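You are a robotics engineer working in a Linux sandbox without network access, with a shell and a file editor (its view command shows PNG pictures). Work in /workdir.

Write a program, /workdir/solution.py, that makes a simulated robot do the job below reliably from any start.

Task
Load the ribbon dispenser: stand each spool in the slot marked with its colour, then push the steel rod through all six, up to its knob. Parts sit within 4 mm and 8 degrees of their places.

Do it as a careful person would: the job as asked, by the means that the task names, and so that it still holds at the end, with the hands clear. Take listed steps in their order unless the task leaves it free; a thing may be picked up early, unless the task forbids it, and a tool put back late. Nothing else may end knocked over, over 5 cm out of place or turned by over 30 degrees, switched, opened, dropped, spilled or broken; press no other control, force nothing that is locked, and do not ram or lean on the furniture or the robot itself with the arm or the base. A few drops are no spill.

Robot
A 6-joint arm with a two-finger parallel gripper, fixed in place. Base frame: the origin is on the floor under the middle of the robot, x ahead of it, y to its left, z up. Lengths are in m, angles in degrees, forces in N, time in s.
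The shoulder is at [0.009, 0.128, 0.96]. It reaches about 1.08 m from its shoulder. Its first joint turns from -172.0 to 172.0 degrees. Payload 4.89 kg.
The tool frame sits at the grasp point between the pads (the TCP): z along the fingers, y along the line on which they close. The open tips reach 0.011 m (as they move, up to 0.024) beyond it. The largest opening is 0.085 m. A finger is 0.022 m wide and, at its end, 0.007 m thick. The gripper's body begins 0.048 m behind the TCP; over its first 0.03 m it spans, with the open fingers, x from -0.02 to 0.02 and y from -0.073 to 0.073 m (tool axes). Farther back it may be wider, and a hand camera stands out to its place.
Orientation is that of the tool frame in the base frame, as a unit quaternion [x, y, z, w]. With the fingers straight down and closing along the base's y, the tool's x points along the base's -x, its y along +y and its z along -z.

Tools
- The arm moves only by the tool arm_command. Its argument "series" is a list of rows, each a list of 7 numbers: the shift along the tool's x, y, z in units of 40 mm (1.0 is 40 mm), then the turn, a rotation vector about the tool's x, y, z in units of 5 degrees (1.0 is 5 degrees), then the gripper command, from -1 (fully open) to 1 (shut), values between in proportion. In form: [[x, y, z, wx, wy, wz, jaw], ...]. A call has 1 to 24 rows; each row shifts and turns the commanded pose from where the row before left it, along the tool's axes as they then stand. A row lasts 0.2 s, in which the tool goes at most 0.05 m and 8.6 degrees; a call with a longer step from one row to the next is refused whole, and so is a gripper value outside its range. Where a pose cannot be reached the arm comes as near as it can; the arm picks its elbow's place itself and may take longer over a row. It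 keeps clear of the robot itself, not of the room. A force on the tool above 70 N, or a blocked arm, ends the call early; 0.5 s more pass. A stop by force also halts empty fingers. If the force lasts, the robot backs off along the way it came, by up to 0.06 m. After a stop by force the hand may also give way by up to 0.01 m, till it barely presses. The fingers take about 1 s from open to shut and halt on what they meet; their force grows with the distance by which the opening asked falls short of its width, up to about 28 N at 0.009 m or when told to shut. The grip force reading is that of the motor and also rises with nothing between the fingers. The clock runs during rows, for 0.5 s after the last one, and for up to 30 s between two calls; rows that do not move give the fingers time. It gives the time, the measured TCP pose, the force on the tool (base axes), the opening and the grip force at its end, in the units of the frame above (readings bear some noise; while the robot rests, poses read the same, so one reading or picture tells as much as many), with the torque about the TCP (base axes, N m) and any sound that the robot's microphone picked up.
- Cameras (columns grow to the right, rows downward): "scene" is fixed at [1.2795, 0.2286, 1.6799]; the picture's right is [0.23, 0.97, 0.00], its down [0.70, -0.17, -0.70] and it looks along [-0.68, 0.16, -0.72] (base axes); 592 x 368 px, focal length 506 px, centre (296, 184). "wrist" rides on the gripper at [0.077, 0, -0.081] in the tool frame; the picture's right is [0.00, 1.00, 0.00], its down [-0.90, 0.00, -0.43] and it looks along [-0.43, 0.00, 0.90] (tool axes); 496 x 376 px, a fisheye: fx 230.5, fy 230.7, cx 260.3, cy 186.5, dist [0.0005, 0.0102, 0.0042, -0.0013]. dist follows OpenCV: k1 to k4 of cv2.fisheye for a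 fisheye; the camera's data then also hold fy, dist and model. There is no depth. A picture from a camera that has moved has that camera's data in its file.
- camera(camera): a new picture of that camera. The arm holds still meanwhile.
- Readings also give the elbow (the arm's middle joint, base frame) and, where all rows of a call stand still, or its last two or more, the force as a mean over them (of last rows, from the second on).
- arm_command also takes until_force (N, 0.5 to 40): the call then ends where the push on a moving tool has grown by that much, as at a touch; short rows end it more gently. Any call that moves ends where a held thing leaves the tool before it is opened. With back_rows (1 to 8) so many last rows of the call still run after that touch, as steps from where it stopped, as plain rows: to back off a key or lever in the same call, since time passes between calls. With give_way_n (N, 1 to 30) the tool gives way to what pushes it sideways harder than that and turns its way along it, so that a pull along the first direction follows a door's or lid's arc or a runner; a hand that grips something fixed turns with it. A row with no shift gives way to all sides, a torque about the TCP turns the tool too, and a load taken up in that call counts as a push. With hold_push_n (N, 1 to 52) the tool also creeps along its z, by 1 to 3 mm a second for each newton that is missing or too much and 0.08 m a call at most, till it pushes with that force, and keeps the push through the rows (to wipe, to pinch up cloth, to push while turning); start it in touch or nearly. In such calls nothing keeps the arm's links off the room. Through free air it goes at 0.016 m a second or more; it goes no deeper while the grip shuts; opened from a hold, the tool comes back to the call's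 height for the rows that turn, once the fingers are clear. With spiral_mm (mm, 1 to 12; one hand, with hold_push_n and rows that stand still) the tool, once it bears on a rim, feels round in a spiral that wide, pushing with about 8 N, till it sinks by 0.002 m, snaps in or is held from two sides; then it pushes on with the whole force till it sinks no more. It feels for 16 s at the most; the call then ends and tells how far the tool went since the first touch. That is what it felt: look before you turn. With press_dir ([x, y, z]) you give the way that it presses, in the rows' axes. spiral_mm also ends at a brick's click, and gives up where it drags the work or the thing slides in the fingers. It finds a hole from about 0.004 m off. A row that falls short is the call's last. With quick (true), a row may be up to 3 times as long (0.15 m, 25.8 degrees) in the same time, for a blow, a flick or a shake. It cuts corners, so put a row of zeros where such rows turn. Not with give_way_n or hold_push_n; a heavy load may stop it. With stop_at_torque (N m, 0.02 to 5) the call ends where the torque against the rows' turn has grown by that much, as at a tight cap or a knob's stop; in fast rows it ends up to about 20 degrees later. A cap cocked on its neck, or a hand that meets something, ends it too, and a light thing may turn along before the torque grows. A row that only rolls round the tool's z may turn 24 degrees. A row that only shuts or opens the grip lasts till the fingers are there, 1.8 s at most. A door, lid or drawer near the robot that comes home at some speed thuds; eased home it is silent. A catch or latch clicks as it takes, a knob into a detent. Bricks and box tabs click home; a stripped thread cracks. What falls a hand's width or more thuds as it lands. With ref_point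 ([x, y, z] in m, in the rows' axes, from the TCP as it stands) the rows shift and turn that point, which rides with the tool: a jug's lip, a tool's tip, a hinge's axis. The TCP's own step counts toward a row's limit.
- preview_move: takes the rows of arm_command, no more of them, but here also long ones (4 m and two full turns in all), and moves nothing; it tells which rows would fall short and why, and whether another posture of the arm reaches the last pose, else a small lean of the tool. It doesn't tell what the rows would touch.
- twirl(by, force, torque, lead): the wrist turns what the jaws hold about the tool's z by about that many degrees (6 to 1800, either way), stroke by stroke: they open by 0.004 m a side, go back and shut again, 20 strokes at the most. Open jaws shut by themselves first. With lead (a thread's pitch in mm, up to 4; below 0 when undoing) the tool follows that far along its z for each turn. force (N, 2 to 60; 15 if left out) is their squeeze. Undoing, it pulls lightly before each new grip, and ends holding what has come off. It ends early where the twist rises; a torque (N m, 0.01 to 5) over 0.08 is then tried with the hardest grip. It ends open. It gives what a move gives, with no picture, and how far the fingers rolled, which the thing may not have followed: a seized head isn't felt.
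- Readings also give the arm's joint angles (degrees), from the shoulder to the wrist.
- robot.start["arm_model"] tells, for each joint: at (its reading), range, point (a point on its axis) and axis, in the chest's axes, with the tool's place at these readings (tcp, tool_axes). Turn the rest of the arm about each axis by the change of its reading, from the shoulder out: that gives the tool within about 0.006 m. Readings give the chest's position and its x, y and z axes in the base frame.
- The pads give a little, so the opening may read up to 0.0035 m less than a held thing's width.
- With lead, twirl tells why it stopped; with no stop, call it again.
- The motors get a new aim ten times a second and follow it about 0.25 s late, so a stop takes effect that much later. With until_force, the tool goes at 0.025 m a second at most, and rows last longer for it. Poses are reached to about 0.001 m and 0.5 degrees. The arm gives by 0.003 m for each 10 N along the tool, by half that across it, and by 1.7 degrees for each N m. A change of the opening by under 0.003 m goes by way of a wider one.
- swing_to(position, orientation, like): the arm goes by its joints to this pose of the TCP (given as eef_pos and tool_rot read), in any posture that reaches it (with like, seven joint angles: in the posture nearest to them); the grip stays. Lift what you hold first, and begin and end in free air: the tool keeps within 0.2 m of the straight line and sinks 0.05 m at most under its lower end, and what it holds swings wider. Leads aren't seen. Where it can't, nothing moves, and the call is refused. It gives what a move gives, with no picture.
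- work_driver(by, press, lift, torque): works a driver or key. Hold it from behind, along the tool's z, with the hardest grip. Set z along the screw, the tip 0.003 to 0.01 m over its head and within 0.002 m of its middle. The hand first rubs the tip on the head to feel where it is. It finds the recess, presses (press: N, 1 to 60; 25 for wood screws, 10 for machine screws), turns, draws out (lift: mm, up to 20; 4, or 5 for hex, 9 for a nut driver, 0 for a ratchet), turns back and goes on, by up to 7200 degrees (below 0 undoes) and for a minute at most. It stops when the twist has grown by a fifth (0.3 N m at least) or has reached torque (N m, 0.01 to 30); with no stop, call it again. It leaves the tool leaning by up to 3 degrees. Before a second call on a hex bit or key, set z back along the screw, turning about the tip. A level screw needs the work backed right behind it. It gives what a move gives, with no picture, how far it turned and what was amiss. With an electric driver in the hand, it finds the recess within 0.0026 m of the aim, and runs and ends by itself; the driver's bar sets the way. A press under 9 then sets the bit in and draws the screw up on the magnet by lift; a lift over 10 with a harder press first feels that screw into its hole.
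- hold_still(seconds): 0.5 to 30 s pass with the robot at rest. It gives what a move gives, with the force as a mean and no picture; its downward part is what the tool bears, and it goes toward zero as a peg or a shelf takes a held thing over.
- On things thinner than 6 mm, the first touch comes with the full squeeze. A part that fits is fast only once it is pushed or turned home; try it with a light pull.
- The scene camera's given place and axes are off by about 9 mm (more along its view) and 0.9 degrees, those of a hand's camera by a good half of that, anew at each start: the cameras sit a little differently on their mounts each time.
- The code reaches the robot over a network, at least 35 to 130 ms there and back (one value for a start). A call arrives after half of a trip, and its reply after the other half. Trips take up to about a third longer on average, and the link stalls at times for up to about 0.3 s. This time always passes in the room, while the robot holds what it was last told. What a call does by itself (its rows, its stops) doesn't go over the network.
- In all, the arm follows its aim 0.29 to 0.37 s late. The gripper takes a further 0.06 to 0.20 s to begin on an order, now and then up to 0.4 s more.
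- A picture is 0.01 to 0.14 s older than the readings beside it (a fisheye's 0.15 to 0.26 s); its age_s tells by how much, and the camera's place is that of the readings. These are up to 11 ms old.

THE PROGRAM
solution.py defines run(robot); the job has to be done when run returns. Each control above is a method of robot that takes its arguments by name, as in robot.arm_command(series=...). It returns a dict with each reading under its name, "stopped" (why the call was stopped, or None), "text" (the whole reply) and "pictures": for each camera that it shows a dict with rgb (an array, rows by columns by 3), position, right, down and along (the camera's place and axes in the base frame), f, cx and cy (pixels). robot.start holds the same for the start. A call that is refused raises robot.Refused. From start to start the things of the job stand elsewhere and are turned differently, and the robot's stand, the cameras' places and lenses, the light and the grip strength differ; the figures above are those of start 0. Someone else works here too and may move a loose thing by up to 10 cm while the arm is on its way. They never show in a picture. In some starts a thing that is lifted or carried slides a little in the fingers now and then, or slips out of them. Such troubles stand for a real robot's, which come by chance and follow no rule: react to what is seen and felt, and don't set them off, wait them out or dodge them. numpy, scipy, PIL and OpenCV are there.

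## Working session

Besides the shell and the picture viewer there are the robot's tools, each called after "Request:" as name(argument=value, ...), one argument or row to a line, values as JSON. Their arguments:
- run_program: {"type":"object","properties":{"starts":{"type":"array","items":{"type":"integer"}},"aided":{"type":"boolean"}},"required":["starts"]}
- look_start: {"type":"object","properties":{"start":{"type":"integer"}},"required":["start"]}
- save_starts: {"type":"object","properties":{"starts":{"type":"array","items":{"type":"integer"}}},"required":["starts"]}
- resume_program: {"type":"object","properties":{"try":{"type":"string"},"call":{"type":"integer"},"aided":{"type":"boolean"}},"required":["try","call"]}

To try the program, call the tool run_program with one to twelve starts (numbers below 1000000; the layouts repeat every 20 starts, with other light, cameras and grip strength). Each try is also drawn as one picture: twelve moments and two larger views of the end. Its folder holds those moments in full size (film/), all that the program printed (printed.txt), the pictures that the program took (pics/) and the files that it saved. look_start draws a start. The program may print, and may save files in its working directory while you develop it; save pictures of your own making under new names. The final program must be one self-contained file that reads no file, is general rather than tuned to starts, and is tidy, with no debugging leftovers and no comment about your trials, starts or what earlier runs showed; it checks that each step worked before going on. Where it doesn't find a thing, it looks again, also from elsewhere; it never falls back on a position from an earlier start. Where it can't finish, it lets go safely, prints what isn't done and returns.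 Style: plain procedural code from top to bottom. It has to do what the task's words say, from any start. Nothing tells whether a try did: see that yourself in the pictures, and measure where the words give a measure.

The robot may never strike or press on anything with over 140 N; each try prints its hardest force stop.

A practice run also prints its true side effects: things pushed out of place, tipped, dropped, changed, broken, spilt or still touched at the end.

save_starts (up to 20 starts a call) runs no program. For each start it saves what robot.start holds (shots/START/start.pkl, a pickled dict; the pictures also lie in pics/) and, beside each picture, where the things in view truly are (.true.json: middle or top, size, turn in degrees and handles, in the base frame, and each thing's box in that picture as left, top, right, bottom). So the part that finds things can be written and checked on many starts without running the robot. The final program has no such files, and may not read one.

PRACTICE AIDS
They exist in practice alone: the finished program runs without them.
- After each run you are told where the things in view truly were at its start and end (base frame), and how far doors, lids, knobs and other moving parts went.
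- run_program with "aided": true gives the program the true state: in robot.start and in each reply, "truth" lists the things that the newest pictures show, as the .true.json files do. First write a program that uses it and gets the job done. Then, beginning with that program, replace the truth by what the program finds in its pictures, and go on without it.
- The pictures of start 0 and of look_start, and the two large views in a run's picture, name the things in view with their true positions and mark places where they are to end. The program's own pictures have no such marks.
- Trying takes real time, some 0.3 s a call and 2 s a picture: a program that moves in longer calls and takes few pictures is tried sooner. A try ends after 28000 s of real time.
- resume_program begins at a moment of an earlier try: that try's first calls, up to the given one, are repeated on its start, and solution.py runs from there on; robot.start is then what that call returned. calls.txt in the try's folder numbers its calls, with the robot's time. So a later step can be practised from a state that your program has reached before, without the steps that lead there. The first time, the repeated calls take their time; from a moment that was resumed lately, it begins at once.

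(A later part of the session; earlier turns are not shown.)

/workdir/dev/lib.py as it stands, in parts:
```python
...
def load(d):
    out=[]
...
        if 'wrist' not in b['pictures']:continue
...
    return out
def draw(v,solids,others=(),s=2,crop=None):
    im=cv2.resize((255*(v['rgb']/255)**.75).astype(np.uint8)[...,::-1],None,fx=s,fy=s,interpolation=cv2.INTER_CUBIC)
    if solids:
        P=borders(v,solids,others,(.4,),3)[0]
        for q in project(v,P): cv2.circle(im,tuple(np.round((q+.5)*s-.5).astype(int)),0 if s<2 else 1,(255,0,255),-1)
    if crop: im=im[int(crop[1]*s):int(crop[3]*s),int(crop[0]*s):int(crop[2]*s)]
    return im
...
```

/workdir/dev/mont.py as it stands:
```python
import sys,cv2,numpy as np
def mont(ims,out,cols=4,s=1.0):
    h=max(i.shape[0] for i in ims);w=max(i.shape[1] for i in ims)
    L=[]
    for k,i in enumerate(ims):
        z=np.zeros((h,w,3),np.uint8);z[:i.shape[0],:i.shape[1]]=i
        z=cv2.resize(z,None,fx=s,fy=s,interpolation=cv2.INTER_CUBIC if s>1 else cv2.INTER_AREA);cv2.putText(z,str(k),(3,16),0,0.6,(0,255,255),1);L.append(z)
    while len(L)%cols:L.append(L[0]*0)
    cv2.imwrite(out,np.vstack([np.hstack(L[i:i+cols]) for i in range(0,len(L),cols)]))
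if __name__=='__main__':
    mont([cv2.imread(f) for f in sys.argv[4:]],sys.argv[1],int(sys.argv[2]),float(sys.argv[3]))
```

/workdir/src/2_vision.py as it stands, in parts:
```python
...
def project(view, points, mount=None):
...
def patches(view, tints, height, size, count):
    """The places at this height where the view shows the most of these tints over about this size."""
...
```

```bash
cd /workdir; ls; wc -l src/*.py dev/*; cat src/1_head.py src/2_vision.py
```

```text
__pycache__
dev
pics
runs
shots
solution.py
src
start0
  207 src/1_head.py
  231 src/2_vision.py
   94 src/3_motion.py
  124 src/4_find.py
   96 src/5_spools.py
   54 src/6_rod.py
   16 src/7_run.py
    5 dev/build.sh
   62 dev/fitgeo.py
   28 dev/geo.py
   20 dev/lib.py
   11 dev/mont.py
   24 dev/mv.py
   56 dev/tail.py
 1028 total
"""Load the ribbon dispenser: six spools into their marked slots, then the rod through them.

Things are located by fitting simple solid models to the wrist camera's pictures.
A pose is (origin, axes); the x axis of each thing runs along the rod's direction.
"""
import cv2
import numpy as np
from scipy.optimize import least_squares, linear_sum_assignment
from scipy.spatial.transform import Rotation

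UP = np.array([0.0, 0.0, 1.0])
COLOURS = ("red", "gold", "green", "pink", "blue", "white")

# Hue, tolerance of the hue, least and greatest saturation.
TINTS = {
    "red": (356, 16, 0.55, 2.0), "gold": (45, 9, 0.45, 2.0), "green": (138, 26, 0.38, 2.0),
    "pink": (338, 20, 0.20, 0.58), "blue": (226, 20, 0.40, 2.0), "wood": (26, 12, 0.28, 2.0),
    "table": (182, 30, 0.07, 0.45),
}

# Sizes of the things, in m. The table's height is measured anew along with the camera's mount.
NOMINAL_TABLE_HEIGHT = 0.705
SLOT_PITCH = 0.026
PLATE_X = 0.0895
AXIS_HEIGHT = 0.041
SPOOL_RADIUS = 0.027
SPOOL_HALF_WIDTH = 0.010
HOLDER_AXIS_HEIGHT = 0.031
ROD_HALF_LENGTH = 0.099
KNOB_X = 0.081
ROD_BALANCE_X = 0.031
REST_AXIS_HEIGHT = 0.020

# How far beyond the TCP the things are held, and the TCP's height over the table while it carries a spool.
SPOOL_DEPTH = 0.009
ROD_DEPTH = 0.013
CARRY_HEIGHT = 0.115

# The least soundness of a fit at which a thing counts as seen.
SOUND = {"dispenser": 0.3, "holder": 0.12, "rest": 0.25}

# The wrist camera's nominal mount in the tool frame.
CAMERA_PLACE = np.array([0.077, 0.0, -0.0815])
CAMERA_AXES = np.array([[0, 1, 0], [-0.9026, 0, -0.4305], [-0.4305, 0, 0.9026]]).T

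state = {}


class Unfinished(Exception):
    """The job cannot be carried on."""


# ---------------------------------------------------------------- geometry

def turn(axis, degrees):
    return Rotation.from_euler(axis, degrees, degrees=True).as_matrix()


def unit(v):
    return v / (np.linalg.norm(v, axis=-1, keepdims=True) + 1e-12)


def ramp(value, low, high):
    return np.clip((value - low) / (high - low), 0, 1)


def wrap(degrees, middle, period):
    return (degrees - middle + period / 2) % period - period / 2 + middle


def heading(pose):
    return np.degrees(np.arctan2(pose[1][1, 0], pose[1][0, 0]))


def slope(pose):
    return np.degrees(np.arcsin(np.clip(pose[1][2, 0], -1, 1)))


def point(pose, x, y, z):
    return pose[0] + pose[1] @ np.array([x, y, z], float)


def compose(outer, inner):
    return outer[0] + outer[1] @ inner[0], outer[1] @ inner[1]


def relative(outer, pose):
    return outer[1].T @ (pose[0] - outer[0]), outer[1].T @ pose[1]


def nudged(pose, change):
    """The pose shifted (m) and turned (degrees) along its own axes."""
    return compose(pose, (change[:3], Rotation.from_rotvec(change[3:6], degrees=True).as_matrix()))


# ---------------------------------------------------------------- solid models

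def box(tint, centre, half):
    return {"round": False, "tint": tint, "pose": (np.array(centre, float), np.eye(3)), "half": np.array(half)}


def cylinder(tint, x, half_length, radius):
    return {**box(tint, (x, 0, 0), (half_length, radius, radius)), "round": True}


def placed(solids, pose, tint=None):
    return [{**s, "pose": compose(pose, s["pose"]), "tint": tint or s["tint"]} for s in solids]


def slot_x(slot):
    return (slot - 2.5) * SLOT_PITCH


def dispenser_model(labels=()):
    """Origin on the table; the labels lie on the -y side, the entry hole at the +x end."""
    solids = [box("wood", (side * (PLATE_X - 0.0043), 0, 0.028), (0.0043, 0.034, 0.028)) for side in (-1, 1)]
    solids.append(box("wood", (0, 0, 0.0128), (0.081, 0.0339, 0.0128)))
    solids.append(box("white" if labels else "label", (0, -0.0303, 0.0129), (0.0782, 0.0037, 0.0129)))
    for slot, colour in enumerate(labels):
        if colour != "white":
            solids.append(box(colour, (slot_x(slot), -0.0302, 0.0259), (0.0111, 0.0032, 0.0001)))
            solids.append(box(colour, (slot_x(slot), -0.0341, 0.016), (0.0111, 0.0001, 0.006)))
    return solids


def spool_model(colour):
    solids = [cylinder("white", side * 0.0093, 0.0007, SPOOL_RADIUS) for side in (-1, 1)]
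    solids += [cylinder(colour, 0, 0.0086, 0.0255), cylinder("bore", 0, 0.01015, 0.007)]
    if colour == "white":
        return solids + [cylinder("white face", side * 0.01, 0.00005, SPOOL_RADIUS) for side in (-1, 1)]
    return solids + [cylinder(colour, 0, 0.01005, 0.0237), cylinder("white", 0, 0.0101, 0.0112)]


def holder_model():
    return [box("grey", (0, 0, 0.0075), (0.080, 0.034, 0.0075))]


def rest_model():
    posts = [box("wood", (x, y, 0.011), (0.006, 0.0047, 0.011)) for x in (-0.053, 0.053) for y in (-0.0092, 0.0092)]
    return [box("wood", (0, 0, 0.004), (0.060, 0.014, 0.004))] + posts


def spool_hull(margin=0.0):
    return [cylinder("hidden", 0, SPOOL_HALF_WIDTH + margin, SPOOL_RADIUS + margin / 2)]


def rod_model():
    return [cylinder("grey", -0.0065, 0.0875, 0.004), cylinder("grey", -0.096, 0.003, 0.0022),
            cylinder("black", 0.090, 0.009, 0.0098)]


def tip_reach(gap):
    """How far the finger tips stand beyond the TCP at this opening."""
    return np.interp(gap, (0, 0.02, 0.04, 0.054, 0.07, 0.085), (0.024, 0.0235, 0.0215, 0.0185, 0.0155, 0.011))


def hand_model(gap):
    tip = tip_reach(gap)
    solids = [box("hidden", (0, 0, -0.063), (0.02, 0.073, 0.015))]
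    for side in (-1, 1):
        solids.append(box("hidden", (0, side * (gap / 2 + 0.004), tip - 0.019), (0.012, 0.005, 0.02)))
        solids.append(box("hidden", (0, side * (gap / 2 + 0.015), tip - 0.055), (0.018, 0.022, 0.02)))
    return solids


def cast(origin, rays, solids):
    """For each ray, the distance to the first solid and that solid's tint."""
    nearest = np.full(len(rays), np.inf)
    index = np.full(len(rays), len(solids))
    for i, solid in enumerate(solids):
        centre, axes = solid["pose"]
        o, d, half = (origin - centre) @ axes, rays @ axes + 1e-12, solid["half"]
        a, b = (-half - o) / d, (half - o) / d
        enter, leave = np.minimum(a, b).max(1), np.maximum(a, b).min(1)
        if solid["round"]:
            square = d[:, 1] ** 2 + d[:, 2] ** 2
            middle = -(d[:, 1:] @ o[1:]) / square
            span = np.sqrt(np.maximum(middle ** 2 - (o[1:] @ o[1:] - half[1] ** 2) / square, 0))
            enter, leave = np.maximum(enter, middle - span), np.minimum(leave, middle + span)
        hit = (enter < leave) & (enter > 0) & (enter < nearest)
        nearest[hit], index[hit] = enter[hit], i
    return nearest, np.array([s["tint"] for s in solids] + ["table"])[index]


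def outline(solid, eye, spacing):
    """Points and tangents along a solid's edges and its contour as seen from the eye."""
    centre, axes = solid["pose"]
    half = solid["half"]
    points, tangents, lines = [], [], []
    if solid["round"]:
        angle = np.linspace(0, 2 * np.pi, max(8, int(2 * np.pi * half[1] / spacing)), endpoint=False)
        for side in (-1, 1):
            points.append(np.c_[np.full_like(angle, side), np.cos(angle), np.sin(angle)] * half)
            tangents.append(np.c_[0 * angle, -np.sin(angle), np.cos(angle)])
            o = (eye - centre) @ axes
            graze = np.arctan2(o[2], o[1]) + side * np.arccos(min(1, half[1] / (np.hypot(o[1], o[2]) + 1e-9)))
            lines.append((0, np.array([0, np.cos(graze), np.sin(graze)])))
    else:
        lines = [(k, np.roll([0, a, b], k)) for k in range(3) for a in (-1, 1) for b in (-1, 1) if half[k] > 0.001]
    for k, middle in lines:
        count = max(2, int(2 * half[k] / spacing))
        along = (np.arange(count) + 0.5) / count * 2 - 1
        points.append((middle + along[:, None] * np.eye(3)[k]) * half)
        tangents.append(np.tile(np.eye(3)[k], (count, 1)))
    return centre + np.vstack(points) @ axes.T, np.vstack(tangents) @ axes.T


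# ---------------------------------------------------------------- pictures

def tint_maps(rgb):
    """For each tint, how well each pixel matches it, from 0 to 1."""
    hue, saturation, value = cv2.split(cv2.cvtColor((rgb + 3) / 258, cv2.COLOR_RGB2HSV))
    maps = {}
    for name, (middle, width, least, most) in TINTS.items():
        maps[name] = (ramp(np.abs(wrap(hue - middle, 0, 360)), 1.25 * width, 0.75 * width)
                      * ramp(saturation, 0.75 * least, 1.25 * least) * ramp(saturation, most + 0.08, most - 0.08))
    weight = cv2.blur(maps["table"], (121, 121)) + 0.01
    overall = (value * maps["table"]).sum() / (maps["table"].sum() + 1)
    shade = value * weight / (cv2.blur(value * maps["table"], (121, 121)) + 0.01 * overall + 1e-6)
    grey = ramp(saturation, 0.28, 0.16) * (1 - maps["table"])
    maps["black"] = ramp(shade, 0.55, 0.3) * ramp(saturation, 0.45, 0.3)
    maps["white"] = maps["white face"] = grey * ramp(shade, 0.45, 1.0)
    maps["grey"] = grey * ramp(shade, 0.2, 0.4)
    maps["table"] = maps["table"] * ramp(shade, 0.2, 0.4)
    maps["label"] = np.minimum(sum(maps[colour] for colour in COLOURS if colour != "white"), 1)
    maps["bore"] = 0 * grey
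    return {name: image.astype(np.float32) for name, image in maps.items()}


def make_view(picture, reading):
    axes = np.array([picture["right"], picture["down"], picture["along"]]).T @ CAMERA_AXES.T
    rgb = cv2.GaussianBlur(picture["rgb"].astype(np.float32), (0, 0), 0.7)
    light = cv2.GaussianBlur(100 * (picture["rgb"].astype(np.float32) / 100) ** 2.2, (0, 0), 0.7)
    return {"rgb": rgb, "light": light, "maps": tint_maps(rgb), "gap": reading["finger_gap"],
            "tool": (np.array(reading["eef_pos"]), Rotation.from_matrix(axes).as_matrix()),
            "focal": np.array([picture["f"], picture["fy"]]),
            "centre": np.array([picture["cx"], picture["cy"]]), "dist": np.array(picture["dist"])}


def camera_pose(view, mount=None):
    return compose(view["tool"], nudged((CAMERA_PLACE, CAMERA_AXES), state["mount"] if mount is None else mount))


def project(view, points, mount=None):
    eye, axes = camera_pose(view, mount)
    local = (points - eye) @ axes
    radius = np.hypot(local[..., 0], local[..., 1]) + 1e-12
    angle = np.minimum(np.arctan2(radius, local[..., 2]), 1.6)
    bent = angle * np.polyval([*view["dist"][::-1], 1], angle ** 2)
    return view["centre"] + view["focal"] * local[..., :2] * (bent / radius)[..., None]


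def in_frame(view, pixels):
    size = np.array(view["rgb"].shape[1::-1])
    inside = ((pixels > 2) & (pixels < size - 3)).all(-1)
    return inside & (np.linalg.norm((pixels - view["centre"]) / view["focal"], axis=-1) < 1.08)


def sample(image, pixels):
    """The image's values at a two-dimensional array of pixels."""
    return cv2.remap(image, pixels.astype(np.float32), None, cv2.INTER_LINEAR)


def visible(view, points, others=()):
    eye = camera_pose(view)[0]
    depth, _ = cast(eye, unit(points - eye), placed(hand_model(view["gap"]), view["tool"]) + list(others))
    return in_frame(view, project(view, points)) & (depth > np.linalg.norm(points - eye, axis=1) - 0.001)


def borders(view, solids, others, offsets, spacing=4):
    """Where the view should show one tint next to another, so many pixels to either side of an edge.

    Gives the points on the edges, the steps to one side, and the tints on that side and the other.
    """
    eye = camera_pose(view)[0]
    pixel = np.linalg.norm(solids[0]["pose"][0] - eye) / view["focal"][0]
    points, tangents = map(np.vstack, zip(*[outline(s, eye, spacing * pixel) for s in solids]))
    keep = visible(view, points, solids + list(others))
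    points, tangents = points[keep], tangents[keep]
    step = unit(np.cross(tangents, points - eye)) * np.linalg.norm(points - eye, axis=1)[:, None] / view["focal"][0]
    points, step = np.tile(points, (len(offsets), 1)), np.vstack([step * offset for offset in offsets])
    scene = solids + list(others) + placed(hand_model(view["gap"]), view["tool"])
    left, right = (cast(eye, unit(points + side * step - eye), scene)[1] for side in (1, -1))
    keep = (left != right) & (left != "hidden") & (right != "hidden")
    keep &= in_frame(view, project(view, points + step)) & in_frame(view, project(view, points - step))
    return points[keep], step[keep], left[keep], right[keep]


def contrast(view, at_left, at_right, left, right):
    """How well pairs of pixels (one row for each border) show the expected tints, up to 1."""
    a, b = sample(view["rgb"], at_left), sample(view["rgb"], at_right)
    result = 0.25 * ramp(np.abs(a - b).sum(-1) / ((a + b).sum(-1) + 40), 0.01, 0.12)
    for tint in set(left) | set(right):
        sign = (left == tint).astype(float) - (right == tint)
        rows = sign != 0
        image = view["maps"][tint]
        result[rows] += 0.375 * sign[rows, None] * (sample(image, at_left[rows]) - sample(image, at_right[rows]))
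    return result


def rate(views, model, pose, others=(), changes=np.zeros((1, 6)), offsets=(1.5, 3)):
    """How well the model fits the views after each of these changes of its pose."""
    turns = Rotation.from_rotvec(changes[:, 3:], degrees=True).as_matrix()
    turns = pose[1] @ turns @ pose[1].T
    shifts = pose[0] + changes[:, :3] @ pose[1].T
    total, count = np.zeros(len(changes)), 10
    for view in views:
        found = borders(view, placed(model, pose), others, offsets)
        points, step, left, right = (part[::1 + len(found[0]) // 400] for part in found)
        if len(points):
            sides = [project(view, np.tensordot(points + side * step - pose[0], turns, (1, 2)) + shifts)
                     for side in (1, -1)]
            total += contrast(view, *sides, left, right).sum(0)
            count += len(points)
    return total / count


def search(views, model, pose, spread, others=()):
    """The best fitting pose within about this spread (m and degrees along the pose's axes), and its rating."""
    random = np.random.default_rng(0)
    for scale, count, offsets in ((1, 600, (3, 7)), (0.5, 300, (2, 5)), (0.25, 200, (1.5, 3)), (0.12, 200, (1.5, 3))):
        changes = random.uniform(-1, 1, (count, 6)) * spread * scale
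        changes[0] = 0
        ratings = rate(views, model, pose, others, changes, offsets)
        pose = nudged(pose, changes[ratings.argmax()])
    return pose, ratings.max()


def match_edges(view, solids, others, reach):
    """Pairs the model's edges with edges in the picture: points, their pixels, and the edges' normals."""
    points, step, left, right = borders(view, solids, others, (0.4,), spacing=3)
    if not len(points):
        return np.zeros((0, 3)), np.zeros((0, 2)), np.zeros((0, 2))
    pixels = project(view, points)
    normals = unit(project(view, points + step) - pixels)
    across = np.arange(-reach, reach + 0.01, 0.125)
    line, n = pixels[:, None] + across[:, None] * normals[:, None], normals[:, None]
    rise = sum(sample(view["light"], line + k * n) - sample(view["light"], line - k * n) for k in (0.3, 0.6, 0.9))
    rise = np.linalg.norm(rise, axis=-1)
    merit = rise * contrast(view, line + 1.2 * n, line - 1.2 * n, left, right)
    merit[:, 1:-1] *= (rise[:, 1:-1] >= rise[:, :-2]) & (rise[:, 1:-1] >= rise[:, 2:])
    merit[:, [0, -1]] = 0
    keep = merit.max(1) > 0.5
    return points[keep], line[np.arange(len(line)), merit.argmax(1)][keep], normals[keep]


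def refine(views, model, pose, spread, others=(), reaches=(3, 2, 2)):
    """The pose that lays the model's edges on those in the views; spread says how far it may be off."""
    spread, amount = np.array(spread), np.zeros(6)
    for reach in reaches:
        current = nudged(pose, amount * spread)
        matches = [match_edges(view, placed(model, current), others, reach) for view in views]

        def errors(x):
            origin, axes = nudged(pose, x * spread)
            return np.concatenate([0.4 * x] + [
                ((project(view, (points - current[0]) @ current[1] @ axes.T + origin) - pixels) * normals).sum(1)
                for view, (points, pixels, normals) in zip(views, matches)])

        amount = least_squares(errors, amount, loss="cauchy", f_scale=reach / 4, max_nfev=25).x
    return nudged(pose, amount * spread)


def fit_mount(views, model, poses):
    """Fits the camera's mount and one pose of the model to views that each have a pose of their own."""
    spread = np.array([0.02, 0.02, 0.02, 0, 0, 10, 0.008, 0.008, 0.008, 1, 1, 1])
    pose, amount = poses[0], np.r_[np.zeros(6), state["mount"] / spread[6:]]
    for reach in (3, 3, 2, 2):
        matches = [match_edges(view, placed(model, own), (), reach) for view, own in zip(views, poses)]

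        def errors(x):
            origin, axes = nudged(pose, x[:6] * spread[:6])
            return np.concatenate([0.4 * x] + [
                ((project(view, (points - own[0]) @ own[1] @ axes.T + origin, x[6:] * spread[6:]) - pixels)
                 * normals).sum(1) for view, own, (points, pixels, normals) in zip(views, poses, matches)])

        fit = least_squares(errors, amount, loss="soft_l1" if reach > 2 else "cauchy", f_scale=0.5, max_nfev=40)
        amount = fit.x
        state["mount"] = amount[6:] * spread[6:]
        poses = [nudged(pose, amount[:6] * spread[:6])] * len(views)
    return poses[0], np.median(np.abs(fit.fun))


def soundness(views, model, pose, others=()):
    """The poorer of the ratings of the model's lengthwise and crosswise edges."""
    sums, counts = np.zeros(2), np.full(2, 4)
    for view in views:
        points, step, left, right = borders(view, placed(model, pose), others, (1.5, 3))
        if len(points):
            values = contrast(view, *(project(view, points + s * step)[:, None] for s in (1, -1)), left, right)
            crosswise = (np.abs(unit(step) @ pose[1][:, 0]) > 0.4).astype(int)
            sums += np.bincount(crosswise, values[:, 0], 2)
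            counts += np.bincount(crosswise, minlength=2)
    return (sums / counts).min()


def patches(view, tints, height, size, count):
    """The places at this height where the view shows the most of these tints over about this size."""
    cell = 0.004
    line = np.arange(-0.55, 0.55, cell)
    eye = camera_pose(view)[0]
    grid = np.stack(np.broadcast_arrays(eye[0] + line[:, None], eye[1] + line, height), -1)
    pixels = project(view, grid)
    shown = sum(sample(view["maps"][tint], pixels) for tint in tints) * in_frame(view, pixels)
    on_table = ramp(cv2.blur(sample(view["maps"]["table"], pixels), (55, 55)), 0.05, 0.2)
    blurs = [cv2.GaussianBlur(shown, (0, 0), k * size / cell) for k in (0.4, 1.0)]
    strength = (blurs[0] - 0.8 * blurs[1]) * on_table
    peaks = (strength == cv2.dilate(strength, np.ones((7, 7)))) & (strength > 0.015)
    return grid[peaks][np.argsort(-strength[peaks])][:count]


def best_fit(views, model, guesses, spread, others=()):
    """Tries the model around each guess; gives the best pose and its soundness."""
    changes = np.random.default_rng(1).uniform(-1, 1, (150, 6)) * spread
    rough = []
    for guess in guesses:
        ratings = rate(views, model, guess, others, changes, (2, 5))
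        rough.append((ratings.max(), nudged(guess, changes[ratings.argmax()])))
    rough.sort(key=lambda entry: -entry[0])
    fits = [search(views, model, pose, 0.7 * np.array(spread), others) for _, pose in rough[:5]]
    if not fits:
        return None, 0.0
    pose = max(fits, key=lambda fit: fit[1])[0]
    return pose, soundness(views, model, pose, others)


def read_colours(view, pose, y, z):
    """The colours at six slots' places on a thing, and how clearly the faintest one but white shows."""
    votes = np.zeros((6, len(COLOURS)))
    for slot in range(6):
        points = np.array([point(pose, slot_x(slot) + x, y + dy, z)
                           for x in np.linspace(-0.005, 0.005, 5) for dy in (-0.001, 0.001)])
        pixels, seen = project(view, points)[None], visible(view, points)
        votes[slot] = [np.mean(sample(view["maps"][colour], pixels)[0] * seen) for colour in COLOURS]
    order = linear_sum_assignment(-votes)[1]
    return [COLOURS[i] for i in order], min(votes[slot, i] for slot, i in enumerate(order) if COLOURS[i] != "white")
```

```bash
cd /workdir; cat src/3_motion.py src/4_find.py
```

```text
# ---------------------------------------------------------------- the arm

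def hand_axes(yaw, pitch=0.0):
    """Fingers down. The camera sits on the side opposite the yaw; a pitch above 0 leans the tips its way."""
    return turn("z", yaw) @ np.diag([-1.0, 1.0, -1.0]) @ turn("y", pitch)


def tool_pose():
    reading = state["reading"]
    return np.array(reading["eef_pos"]), Rotation.from_quat(reading["tool_rot"]).as_matrix()


def middle_yaw(position):
    """The hand's yaw at this place when the last joint is at the middle of its range."""
    return np.degrees(np.arctan2(position[1], position[0])) - 10


def hand_yaw(pose):
    return wrap(np.degrees(np.arctan2(-pose[1][0, 1], pose[1][1, 1])), middle_yaw(pose[0]), 360)


def at_height(position, height):
    return np.array([position[0], position[1], state["table"] + height])


def command(robot, rows, **options):
    jaw = float(np.clip(1 - 2 * state["opening"] / 0.085, -1, 1))
    state["reading"] = robot.arm_command(series=[[*map(float, row), jaw] for row in rows], **options)
    return state["reading"]["stopped"]


def set_opening(robot, opening):
    state["opening"] = opening
    command(robot, np.zeros((1, 6)))
    return state["reading"]["finger_gap"]


def move(robot, target, speed=0.18, touch=None):
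    """Moves in a straight line; tells whether the move ran to its end. With touch, that force ends it."""
    start = tool_pose()
    shift, swing = target[0] - start[0], hand_yaw(target) - hand_yaw(start)
    lean = Rotation.from_matrix((turn("z", swing) @ start[1]).T @ target[1]).as_rotvec(degrees=True)
    count = int(np.ceil(max(1, np.linalg.norm(shift) / (0.2 * speed), np.hypot(swing, np.linalg.norm(lean)) / 7.5)))
    steps = np.ones(count) if touch or count < 2 else np.r_[0.5, np.ones(count - 1), 0.5]
    rows, last = [], start
    for part in np.cumsum(steps) / count:
        pose = (start[0] + part * shift,
                turn("z", part * swing) @ start[1] @ Rotation.from_rotvec(part * lean, degrees=True).as_matrix())
        step = relative(last, pose)
        rows.append(np.r_[step[0] / 0.04, Rotation.from_matrix(step[1]).as_rotvec(degrees=True) / 5])
        last = pose
    rows += [np.zeros(6)] * 2
    options = {"until_force": touch} if touch else {}
    return not any(command(robot, rows[first:first + 24], **options) for first in range(0, len(rows), 24))


def align(robot, target, speed=0.18, tolerance=0.0004):
    """Moves through free air and corrects what the arm fell short by."""
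    for _ in range(5):
        if not move(robot, target, speed):
            return False
        offset, axes = relative(target, tool_pose())
        if np.linalg.norm(offset) < tolerance and Rotation.from_matrix(axes).magnitude() < tolerance / 0.1:
            return True
    if np.linalg.norm(offset) > 0.004:
        raise Unfinished("the arm cannot reach a place that it needs")
    return True


def rise(robot, height, speed=0.12):
    position, axes = tool_pose()
    return position[2] > state["table"] + height - 0.003 or move(robot, (at_height(position, height), axes), speed)


def travel(robot, target, height=0.115, speed=0.18):
    """Goes to a pose over the things on the table: first up to this height, then across."""
    return rise(robot, height) and move(robot, target, speed)


def look(robot):
    return make_view(robot.camera(camera="wrist")["pictures"]["wrist"], state["reading"])


def look_at(robot, place, yaw, pitch, distance):
    axes = hand_axes(yaw, pitch)
    position = place - axes @ (CAMERA_PLACE + distance * CAMERA_AXES[:, 2])
    position[2] = max(position[2], state["table"] + 0.115)
    position[:2] = unit(position[:2]) * np.clip(np.linalg.norm(position[:2]), 0.36, 0.93)
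    for _ in range(2):
        if travel(robot, (position, axes)):
            return look(robot)
    raise Unfinished("the arm was stopped on its way to a viewpoint")


# ---------------------------------------------------------------- finding the things

def seat_pose(colour):
    return compose(state["dispenser"], (np.array([slot_x(state["labels"].index(colour)), 0, AXIS_HEIGHT]), np.eye(3)))


def holder_place(x):
    return np.array([x, 0, HOLDER_AXIS_HEIGHT]), np.eye(3)


def stocked_holder(stock):
    return holder_model() + [s for colour, x in stock for s in placed(spool_model(colour), holder_place(x))]


def stand_model(name):
    """The model of the dispenser, the spools' holder or the rod's rest, with what is known to be on it."""
    if name == "dispenser":
        return dispenser_model(state["labels"]) + [
            s for colour in state["loaded"]
            for s in placed(spool_hull(0.002), relative(state["dispenser"], seat_pose(colour)))]
    if name == "holder":
        return stocked_holder(state["stock"].items() if "stock" in state else [("label", slot_x(i)) for i in range(6)])
    return rest_model() + (placed(rod_model(), (REST_AXIS_HEIGHT * UP, np.eye(3))) if state["rod at rest"] else [])


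def overviews(robot, middle):
    """Views from high over this place, then from around it."""
    for dx, dy, yaw in ((0, 0, 90), (0.12, 0.08, 60), (-0.12, 0.08, 110), (0, -0.12, 90), (0.3, 0, 0), (0, 0.2, 90)):
        yield look_at(robot, at_height(middle + (dx, dy, 0), 0), yaw, 15, 0.38)


def spot_stand(view, name):
    """The rough pose of a stand if this view shows it."""
    tints, size, turns = {"dispenser": (("wood", "label"), 0.09, 360), "rest": (("wood",), 0.07, 360),
                          "holder": (("label",) if len(state.get("stock", COLOURS)) > 1 else ("grey",), 0.09, 360)}[name]
    guesses = [(at_height(place, 0), turn("z", yaw)) for yaw in range(0, turns, 20)
               for place in patches(view, tints, state["table"] + 0.03, size, 4)]
    if name == "holder" and len(state.get("stock", ())) > 1:
        guesses = [(point(guess, -np.mean(list(state["stock"].values())), 0, 0), guess[1]) for guess in guesses]
    pose, sound = best_fit([view], stand_model(name), guesses, (0.022, 0.014, state["doubt"], 0, 0, 12))
    return pose if sound > SOUND[name] else None


def find_stand(robot, name, middle):
    for view in overviews(robot, middle):
        pose = spot_stand(view, name)
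        if pose is not None:
            state[name] = pose
            return
    raise Unfinished(f"the {name} was not found")


def follow_stand(view, name, others=()):
    """Updates a stand's pose from a close view; tells whether it is still about where it was."""
    model = stand_model(name)
    pose = at_height(state[name][0], 0), state[name][1]
    pose, _ = search([view], model, pose, (0.014, 0.014, 0, 0, 0, 6), others)
    pose = refine([view], model, pose, (0.003, 0.003, 0, 0, 0, 2), others)
    if soundness([view], model, pose, others) < SOUND[name]:
        return False
    state[name] = pose
    return True


def inspect_stand(robot, name):
    """Looks closely at a stand, after searching for it if it is not where it was."""
    for _ in range(3):
        pose = state[name]
        view = look_at(robot, at_height(pose[0], 0.03), wrap(heading(pose), 20, 180), 15, 0.21)
        if follow_stand(view, name):
            return view
        find_stand(robot, name, pose[0])
    raise Unfinished(f"the {name} could not be made out")


def survey(robot):
    """Finds the three stands, beginning where the scene camera is aimed."""
    scene = robot.start["pictures"]["scene"]
    eye, along = np.array(scene["position"]), np.array(scene["along"])
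    for view in overviews(robot, eye + along * (state["table"] - eye[2]) / along[2]):
        for name in SOUND:
            if state.get(name) is None:
                state[name] = spot_stand(view, name)
        missing = [name for name in SOUND if state[name] is None]
        if not missing:
            return
    raise Unfinished("not found: " + ", ".join(missing))


def study_dispenser(robot):
    """Reads the labels and measures the dispenser's pose, the table's height and the camera's mount."""
    middle, yaw = at_height(state["dispenser"][0], 0.03), wrap(heading(state["dispenser"]), 20, 180)
    views = [look_at(robot, middle, yaw + 90, 25, 0.19)]
    guesses = [nudged(state["dispenser"], np.array([0, 0, 0, 0, 0, flip])) for flip in (0, 180)]
    pose, _ = best_fit(views, dispenser_model(), guesses, (0.02, 0.02, 0.015, 0, 0, 6))
    pose = refine(views, dispenser_model(), pose, (0.01, 0.01, 0.01, 0, 0, 5))
    labels, clearness = read_colours(views[0], pose, -0.030, 0.026)
    if clearness < 0.3:
        return False
    model = dispenser_model(labels)
    views += [look_at(robot, point(pose, 0, 0, 0.03), yaw + swing, pitch, 0.18)
              for swing, pitch in ((150, 0), (90, -12), (0, 25), (-30, 0), (0, 0))]
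    fits = [search([view], model, pose, (0.018, 0.018, 0.008, 0, 0, 3)) for view in views]
    if min(rating for _, rating in fits) < 0.45:
        return False
    poses = [refine([view], model, fit[0], (0.01, 0.01, 0.01, 0, 0, 3)) for view, fit in zip(views, fits)]
    pose, scatter = fit_mount(views, model, poses)
    if scatter > 0.8 or min(soundness([view], model, pose) for view in views) < SOUND["dispenser"]:
        state["mount"] = np.zeros(6)
        return False
    state.update(dispenser=pose, labels=labels, table=pose[0][2], doubt=0)
    return True


def study_holder(robot):
    """Reads which spool stands where in the holder."""
    view = inspect_stand(robot, "holder")
    colours, clearness = read_colours(view, state["holder"], 0, HOLDER_AXIS_HEIGHT + 0.0255)
    if clearness < 0.3:
        return False
    state["stock"] = {colour: slot_x(slot) for slot, colour in enumerate(colours)}
    return True
```

```bash
cd /workdir; cat src/5_spools.py src/6_rod.py src/7_run.py dev/tail.py dev/build.sh dev/lib.py
```

```text
# ---------------------------------------------------------------- the spools

def holds_spool():
    return 0.047 < state["reading"]["finger_gap"] < 0.058


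def grasp_spool(robot, spool):
    """Takes an upright spool across its diameter and lifts it; tells whether it is in the hand."""
    axes = hand_axes(wrap(heading(spool), 20, 180))
    state["opening"] = 0.070
    travel(robot, (spool[0] + 0.085 * UP, axes))
    align(robot, (spool[0] + 0.050 * UP, axes), tolerance=0.0007)
    if move(robot, (spool[0] + SPOOL_DEPTH * UP, axes), 0.025, touch=6):
        set_opening(robot, 0)
        if not holds_spool():
            set_opening(robot, 0.070)
    rise(robot, CARRY_HEIGHT, 0.06)
    return holds_spool()


def take_from_holder(robot, colour):
    for _ in range(3):
        spool = compose(state["holder"], holder_place(state["stock"][colour]))
        state["opening"] = 0.070
        travel(robot, (spool[0] + 0.085 * UP, hand_axes(wrap(heading(spool), 20, 180))))
        view = look(robot)
        if follow_stand(view, "holder"):
            break
        inspect_stand(robot, "holder")
    spool = compose(state["holder"], holder_place(state["stock"].pop(colour)))
    model, others = spool_model(colour), placed(stand_model("holder"), state["holder"])
    spool, _ = search([view], model, spool, (0.003, 0, 0, 0, 0, 0), others)
    spool = refine([view], model, spool, (0.001, 0.0003, 0, 0, 0, 0), others)
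    return soundness([view], model, spool, others) > 0.1 and grasp_spool(robot, spool)


def spool_in_hand(view, colour):
    """The held spool's pose in the tool frame, if the view shows it."""
    model = spool_model(colour)
    spool = compose(view["tool"], (SPOOL_DEPTH * UP, np.eye(3)))
    spool, _ = search([view], model, spool, (0.006, 0.001, 0.008, 0, 10, 0))
    spool = refine([view], model, spool, (0.003, 0.001, 0.003, 0, 5, 1))
    return relative(view["tool"], spool) if soundness([view], model, spool) > 0.1 else None


def seat_spool(robot, colour):
    """Carries the held spool to its slot and lets go once it is down in it; tells whether it did."""
    def hand_for(lift, shift=0.0):
        seat = seat_pose(colour)
        axes = hand_axes(wrap(heading(seat), 20, 180), lean)
        return point(seat, shift, 0, lift) - axes @ held[0], axes

    held, lean = (SPOOL_DEPTH * UP, np.eye(3)), 0.0
    for _ in range(3):
        travel(robot, hand_for(CARRY_HEIGHT - AXIS_HEIGHT - SPOOL_DEPTH), CARRY_HEIGHT, 0.12)
        if not holds_spool():
            return False
        view = look(robot)
        held = spool_in_hand(view, colour) or held
        lean = slope(held) if abs(slope(held)) > 2 else 0.0
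        if follow_stand(view, "dispenser", placed(spool_hull(0.002), compose(view["tool"], held))):
            break
        inspect_stand(robot, "dispenser")
    else:
        raise Unfinished("the dispenser keeps moving")
    for shift in (0, 0.0014, -0.0014, 0.0028, -0.0028):
        align(robot, hand_for(0.032 if shift == 0 else 0.019, shift), 0.06)
        if not holds_spool():
            return False
        move(robot, hand_for(0, shift), 0.015, touch=3.5)
        if not holds_spool():
            return False
        if tool_pose()[0][2] < hand_for(0.0035)[0][2]:
            set_opening(robot, 0.068)
            rise(robot, CARRY_HEIGHT)
            return True
    raise Unfinished(f"the {colour} spool does not go into its slot")


def is_seated(view, colour):
    model, seat = spool_model(colour), seat_pose(colour)
    others = placed(dispenser_model(state["labels"]), state["dispenser"])
    others += [s for other in state["loaded"] if other != colour for s in placed(spool_model(other), seat_pose(other))]
    spool, _ = search([view], model, seat, (0.003, 0.001, 0, 0, 0, 3), others)
    return soundness([view], model, spool, others) > 0.1


def load_spool(robot, colour):
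    if take_from_holder(robot, colour) and seat_spool(robot, colour) and is_seated(look(robot), colour):
        state["loaded"].append(colour)
    else:
        robot.hold_still(seconds=2)
        look_at(robot, at_height(tool_pose()[0], 0), 20, 15, 0.3)
        raise Unfinished("lost")


# ---------------------------------------------------------------- the rod

def holds_rod():
    return 0.004 < state["reading"]["finger_gap"] < 0.011


def hand_on_axis(distance, lift=0.0):
    """The hand over the dispenser's axis, this far outside the entry hole."""
    dispenser = state["dispenser"]
    return point(dispenser, PLATE_X + distance, 0, AXIS_HEIGHT + ROD_DEPTH + lift), hand_axes(heading(dispenser))


def thread_rod(robot):
    state["opening"] = 0.06
    view = inspect_stand(robot, "rest")
    rod = compose(state["rest"], (REST_AXIS_HEIGHT * UP, np.eye(3)))
    rod = refine([view], rod_model(), rod, (0.003, 0.001, 0, 0, 0, 0.5), placed(rest_model(), state["rest"]))
    grip, axes = point(rod, ROD_BALANCE_X, 0, 0), hand_axes(heading(rod))
    state["opening"] = 0.026
    travel(robot, (grip + 0.095 * UP, axes))
    align(robot, (grip + 0.04 * UP, axes), tolerance=0.0006)
    move(robot, (grip + ROD_DEPTH * UP, axes), 0.025, touch=6)
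    set_opening(robot, 0)
    look(robot)
    rise(robot, 0.105, 0.06)
    reach = ROD_HALF_LENGTH + ROD_BALANCE_X
    if holds_rod():
        move(robot, hand_on_axis(reach + 0.012, 0.052), 0.12)
    if not holds_rod():
        robot.hold_still(seconds=2)
        look_at(robot, at_height(tool_pose()[0], 0), 20, 15, 0.3)
        raise Unfinished("lost")
    look(robot)
    align(robot, hand_on_axis(reach + 0.008), 0.06)
    look(robot)
    move(robot, hand_on_axis(0.014), 0.025, touch=3)
    look(robot)
    set_opening(robot, 0.03)
    look(robot)
    move(robot, hand_on_axis(0.016, 0.035))
    state["opening"] = 0.004
    move(robot, hand_on_axis(0.105, 0.035))
    look(robot)
    align(robot, hand_on_axis(0.105), 0.06, 0.001)
    move(robot, hand_on_axis(0.06), 0.015, touch=3)
    look(robot)
    move(robot, hand_on_axis(0.028), 0.015, touch=3)
    look(robot)
    move(robot, hand_on_axis(0.04))
    rise(robot, 0.115)
    state["opening"] = 0.085
    inspect_stand(robot, "dispenser")


# ---------------------------------------------------------------- the job

def run(robot):
    state.clear()
    state.update({"reading": robot.start, "opening": 0.085, "mount": np.zeros(6), "table": NOMINAL_TABLE_HEIGHT,
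                  "doubt": 0.012, "labels": (), "loaded": [], "rod at rest": True})
    try:
        survey(robot)
        if not study_dispenser(robot) or not study_holder(robot):
            raise Unfinished("study")
        for colour in sorted(state["stock"], key=lambda name: name != "white"):
            load_spool(robot, colour)
        inspect_stand(robot, "dispenser")
        thread_rod(robot)
    except (Unfinished, robot.Refused) as reason:
        print("Not done:", reason)


import pickle as _pk, time as _time, traceback as _tb, sys as _sys
_run=run
def run(robot):
    out=open('out.txt','w'); log=[]; T={}
    np.set_printoptions(precision=1,suppress=True,linewidth=250)
    def P(*a): print(*a,file=out,flush=True)
    def fmt(x):
        if isinstance(x,tuple) and len(x)==2 and getattr(x[1],'shape',0)==(3,3): return f"<{x[0]*1000} {heading(x):.1f} {slope(x):.1f}>"
        if isinstance(x,(tuple,list)): return '('+', '.join(fmt(y) for y in x[:8])+')'
        if isinstance(x,dict): return '{}'
        if isinstance(x,(float,np.floating)): return f'{x:.3f}'
        return str(x)[:60]
    def caller():
        f=_sys._getframe(2);n=[]
        while f and f.f_code.co_name!='run':
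            if f.f_code.co_name not in('w','<genexpr>','command','<listcomp>'): n.append(f.f_code.co_name)
            f=f.f_back
        return '<'.join(n[:3])
    def wrapf(name):
        f=globals()[name]
        def w(*a,**k):
            t=_time.process_time();r=f(*a,**k)
            P(f"  {name}({','.join(x for x in a if isinstance(x,str))}) [{caller()}] -> {fmt(r)} {_time.process_time()-t:.1f}s", fmt(state[a[1]]) if name=='follow_stand' else '');return r
        globals()[name]=w
    for n in _TRACE:
        if n in globals(): wrapf(n)
    class R:
        Refused=robot.Refused; start=robot.start
        def __getattr__(s,n): return getattr(robot,n)
        def arm_command(s,**k):
            c=caller()
            r=_hook(robot,c,k,P) or robot.arm_command(**k)
            tg=None;f=_sys._getframe(1)
            while f and tg is None:
                if f.f_code.co_name=='move': tg=f.f_locals['target']
                f=f.f_back
            snd=[l for l in r['text'].split('\n') if 'sound' in l or 'heard' in l]
            P(f"t{r['t']} {c} n{len(k['series'])} {np.array(r['eef_pos'])*1000} err{(np.array(r['eef_pos'])-tg[0])*1000 if tg else ''} F{r.get('mean force') or r['ft_force']} gap{r['finger_gap']*1000:.1f}",'STOP '+r['stopped'][:70] if r['stopped'] else '',*snd)
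            return r
        def camera(s,**k):
            r=robot.camera(**k);c=caller()
            log.append((state['reading'],r,c,{k:(v.copy() if hasattr(v,'copy') else v) for k,v in state.items() if k not in('reading','before')}))
            P(f'PIC {len(log)-1} {c}')
            for t in r.get('truth',[]):
                n=t['name']
                if any(q in n for q in('spool','rod','ribbon disp')):
                    if n not in T or np.abs(np.subtract(T[n]['centre'],t['centre'])).max()>.0011 or T[n]['tilt']!=t['tilt']:
                        P('     TRUE',n,t['centre'],t['yaw'],t['tilt'],'tool',relative(tool_pose(),(np.array(t['centre']),np.eye(3)))[0]*1000);T[n]=t
            return r
    try: _run(R())
    except Exception: P(_tb.format_exc()); print('CRASH')
    finally: _pk.dump(log,open('log.pkl','wb'))
_TRACE='soundness best_fit follow_stand spot_stand read_colours fit_mount spool_in_hand is_seated seat_spool grasp_spool find_loose rod_in_hand rod_in_dispenser stand_up grasp_rod insert_rod push_home take_rod load_spool plan_grasp free_place'.split()
def _hook(robot,c,k,P): return None
#!/bin/bash
# usage: build.sh [final|dev] [extra file]
cd /workdir; cat src/*.py > solution.py
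if [ "$1" != final ]; then cat dev/tail.py $2 >> solution.py; fi
python -m py_compile solution.py && wc -l solution.py
import sys,pickle,glob,time; sys.path.insert(0,'/workdir/dev')
from mont import mont
for _f in sorted(glob.glob('/workdir/src/*.py')): exec(compile(open(_f).read(),_f,'exec'))
np.set_printoptions(precision=2,suppress=True,linewidth=220)
state['mount']=np.zeros(6);state['table']=.705
def load(d):
    out=[]
    for a,b,t,*st in pickle.load(open(d+'/log.pkl','rb')):
        if 'wrist' not in b['pictures']:continue
        v=make_view(b['pictures']['wrist'],a);v['tag']=t;v['T']={x['name']:x for x in b.get('truth',[])};v['r']=a;v['st']=st[0] if st else None;out.append(v)
    return out
def draw(v,solids,others=(),s=2,crop=None):
    im=cv2.resize((255*(v['rgb']/255)**.75).astype(np.uint8)[...,::-1],None,fx=s,fy=s,interpolation=cv2.INTER_CUBIC)
    if solids:
        P=borders(v,solids,others,(.4,),3)[0]
        for q in project(v,P): cv2.circle(im,tuple(np.round((q+.5)*s-.5).astype(int)),0 if s<2 else 1,(255,0,255),-1)
    if crop: im=im[int(crop[1]*s):int(crop[3]*s),int(crop[0]*s):int(crop[2]*s)]
    return im
def true_disp(v):
    d=v['T']['ribbon dispenser'];return np.array(d['centre'])-UP*.028,turn('z',d['yaw'])
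```

```bash
cd /workdir; ls runs; ls /tmp/*.py /tmp/*.pkl; ls -t /tmp/*.py | head -1 | xargs cat
```

```text
002_start3
003_start15
004_start15
005_start0
005_start1
005_start10
005_start11
005_start2
005_start3
005_start4
005_start5
005_start6
005_start7
005_start8
005_start9
/tmp/a.py
/tmp/b.py
/tmp/c.py
/tmp/cal.pkl
/tmp/x15.pkl
exec(open('/workdir/dev/lib.py').read())
_b=best_fit
def best_fit(*a):
    global last;last=_b(*a);return last
for s in range(int(sys.argv[1]),12,2):
    V=load(f'runs/005_start{s}');v=V[0];T={}
    for u in V[::-1]:T.update(u['T'])
    state.update({"mount": np.zeros(6),"doubt": 0.012, "labels": (), "loaded": [], "rod at rest": True})
    o=f'{s} '
    for n,tn in(('dispenser','ribbon dispenser'),('holder','spool holder'),('rest','rod rest')):
        t=time.time();spot_stand(v,n);p,r=last
        o+=f"| {n} {r:.2f} {(p[0]-T[tn]['centre'])[:2]*1000} {wrap(heading(p)-T[tn]['yaw'],0,360):.0f} {time.time()-t:.1f}s "
    sc=pickle.load(open(f'shots/{s}/start.pkl','rb'))['pictures']['scene'];print(o,(sc['position']+sc['along']*(.705-sc['position'][2])/sc['along'][2])[:2])
```

```bash
cd /workdir; cat > /tmp/d.py <<'EOF'
exec(open('/workdir/dev/lib.py').read())
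ims=[]
for s in (7,10,1,4):
    V=load(f'runs/005_start{s}');v=V[0]
    im=draw(v,None,s=1.5)
    for tints,size,col in ((("wood",),0.07,(0,0,255)),(("label",),0.09,(255,0,255))):
        for p in patches(v,tints,.735,size,4):
            q=project(v,p);cv2.circle(im,tuple((q*1.5).astype(int)),5,col,1)
    ims.append(im)
mont(ims,'/tmp/m.png',2,1)
EOF
OMP_NUM_THREADS=1 python /tmp/d.py
```

```text
(no output)
```

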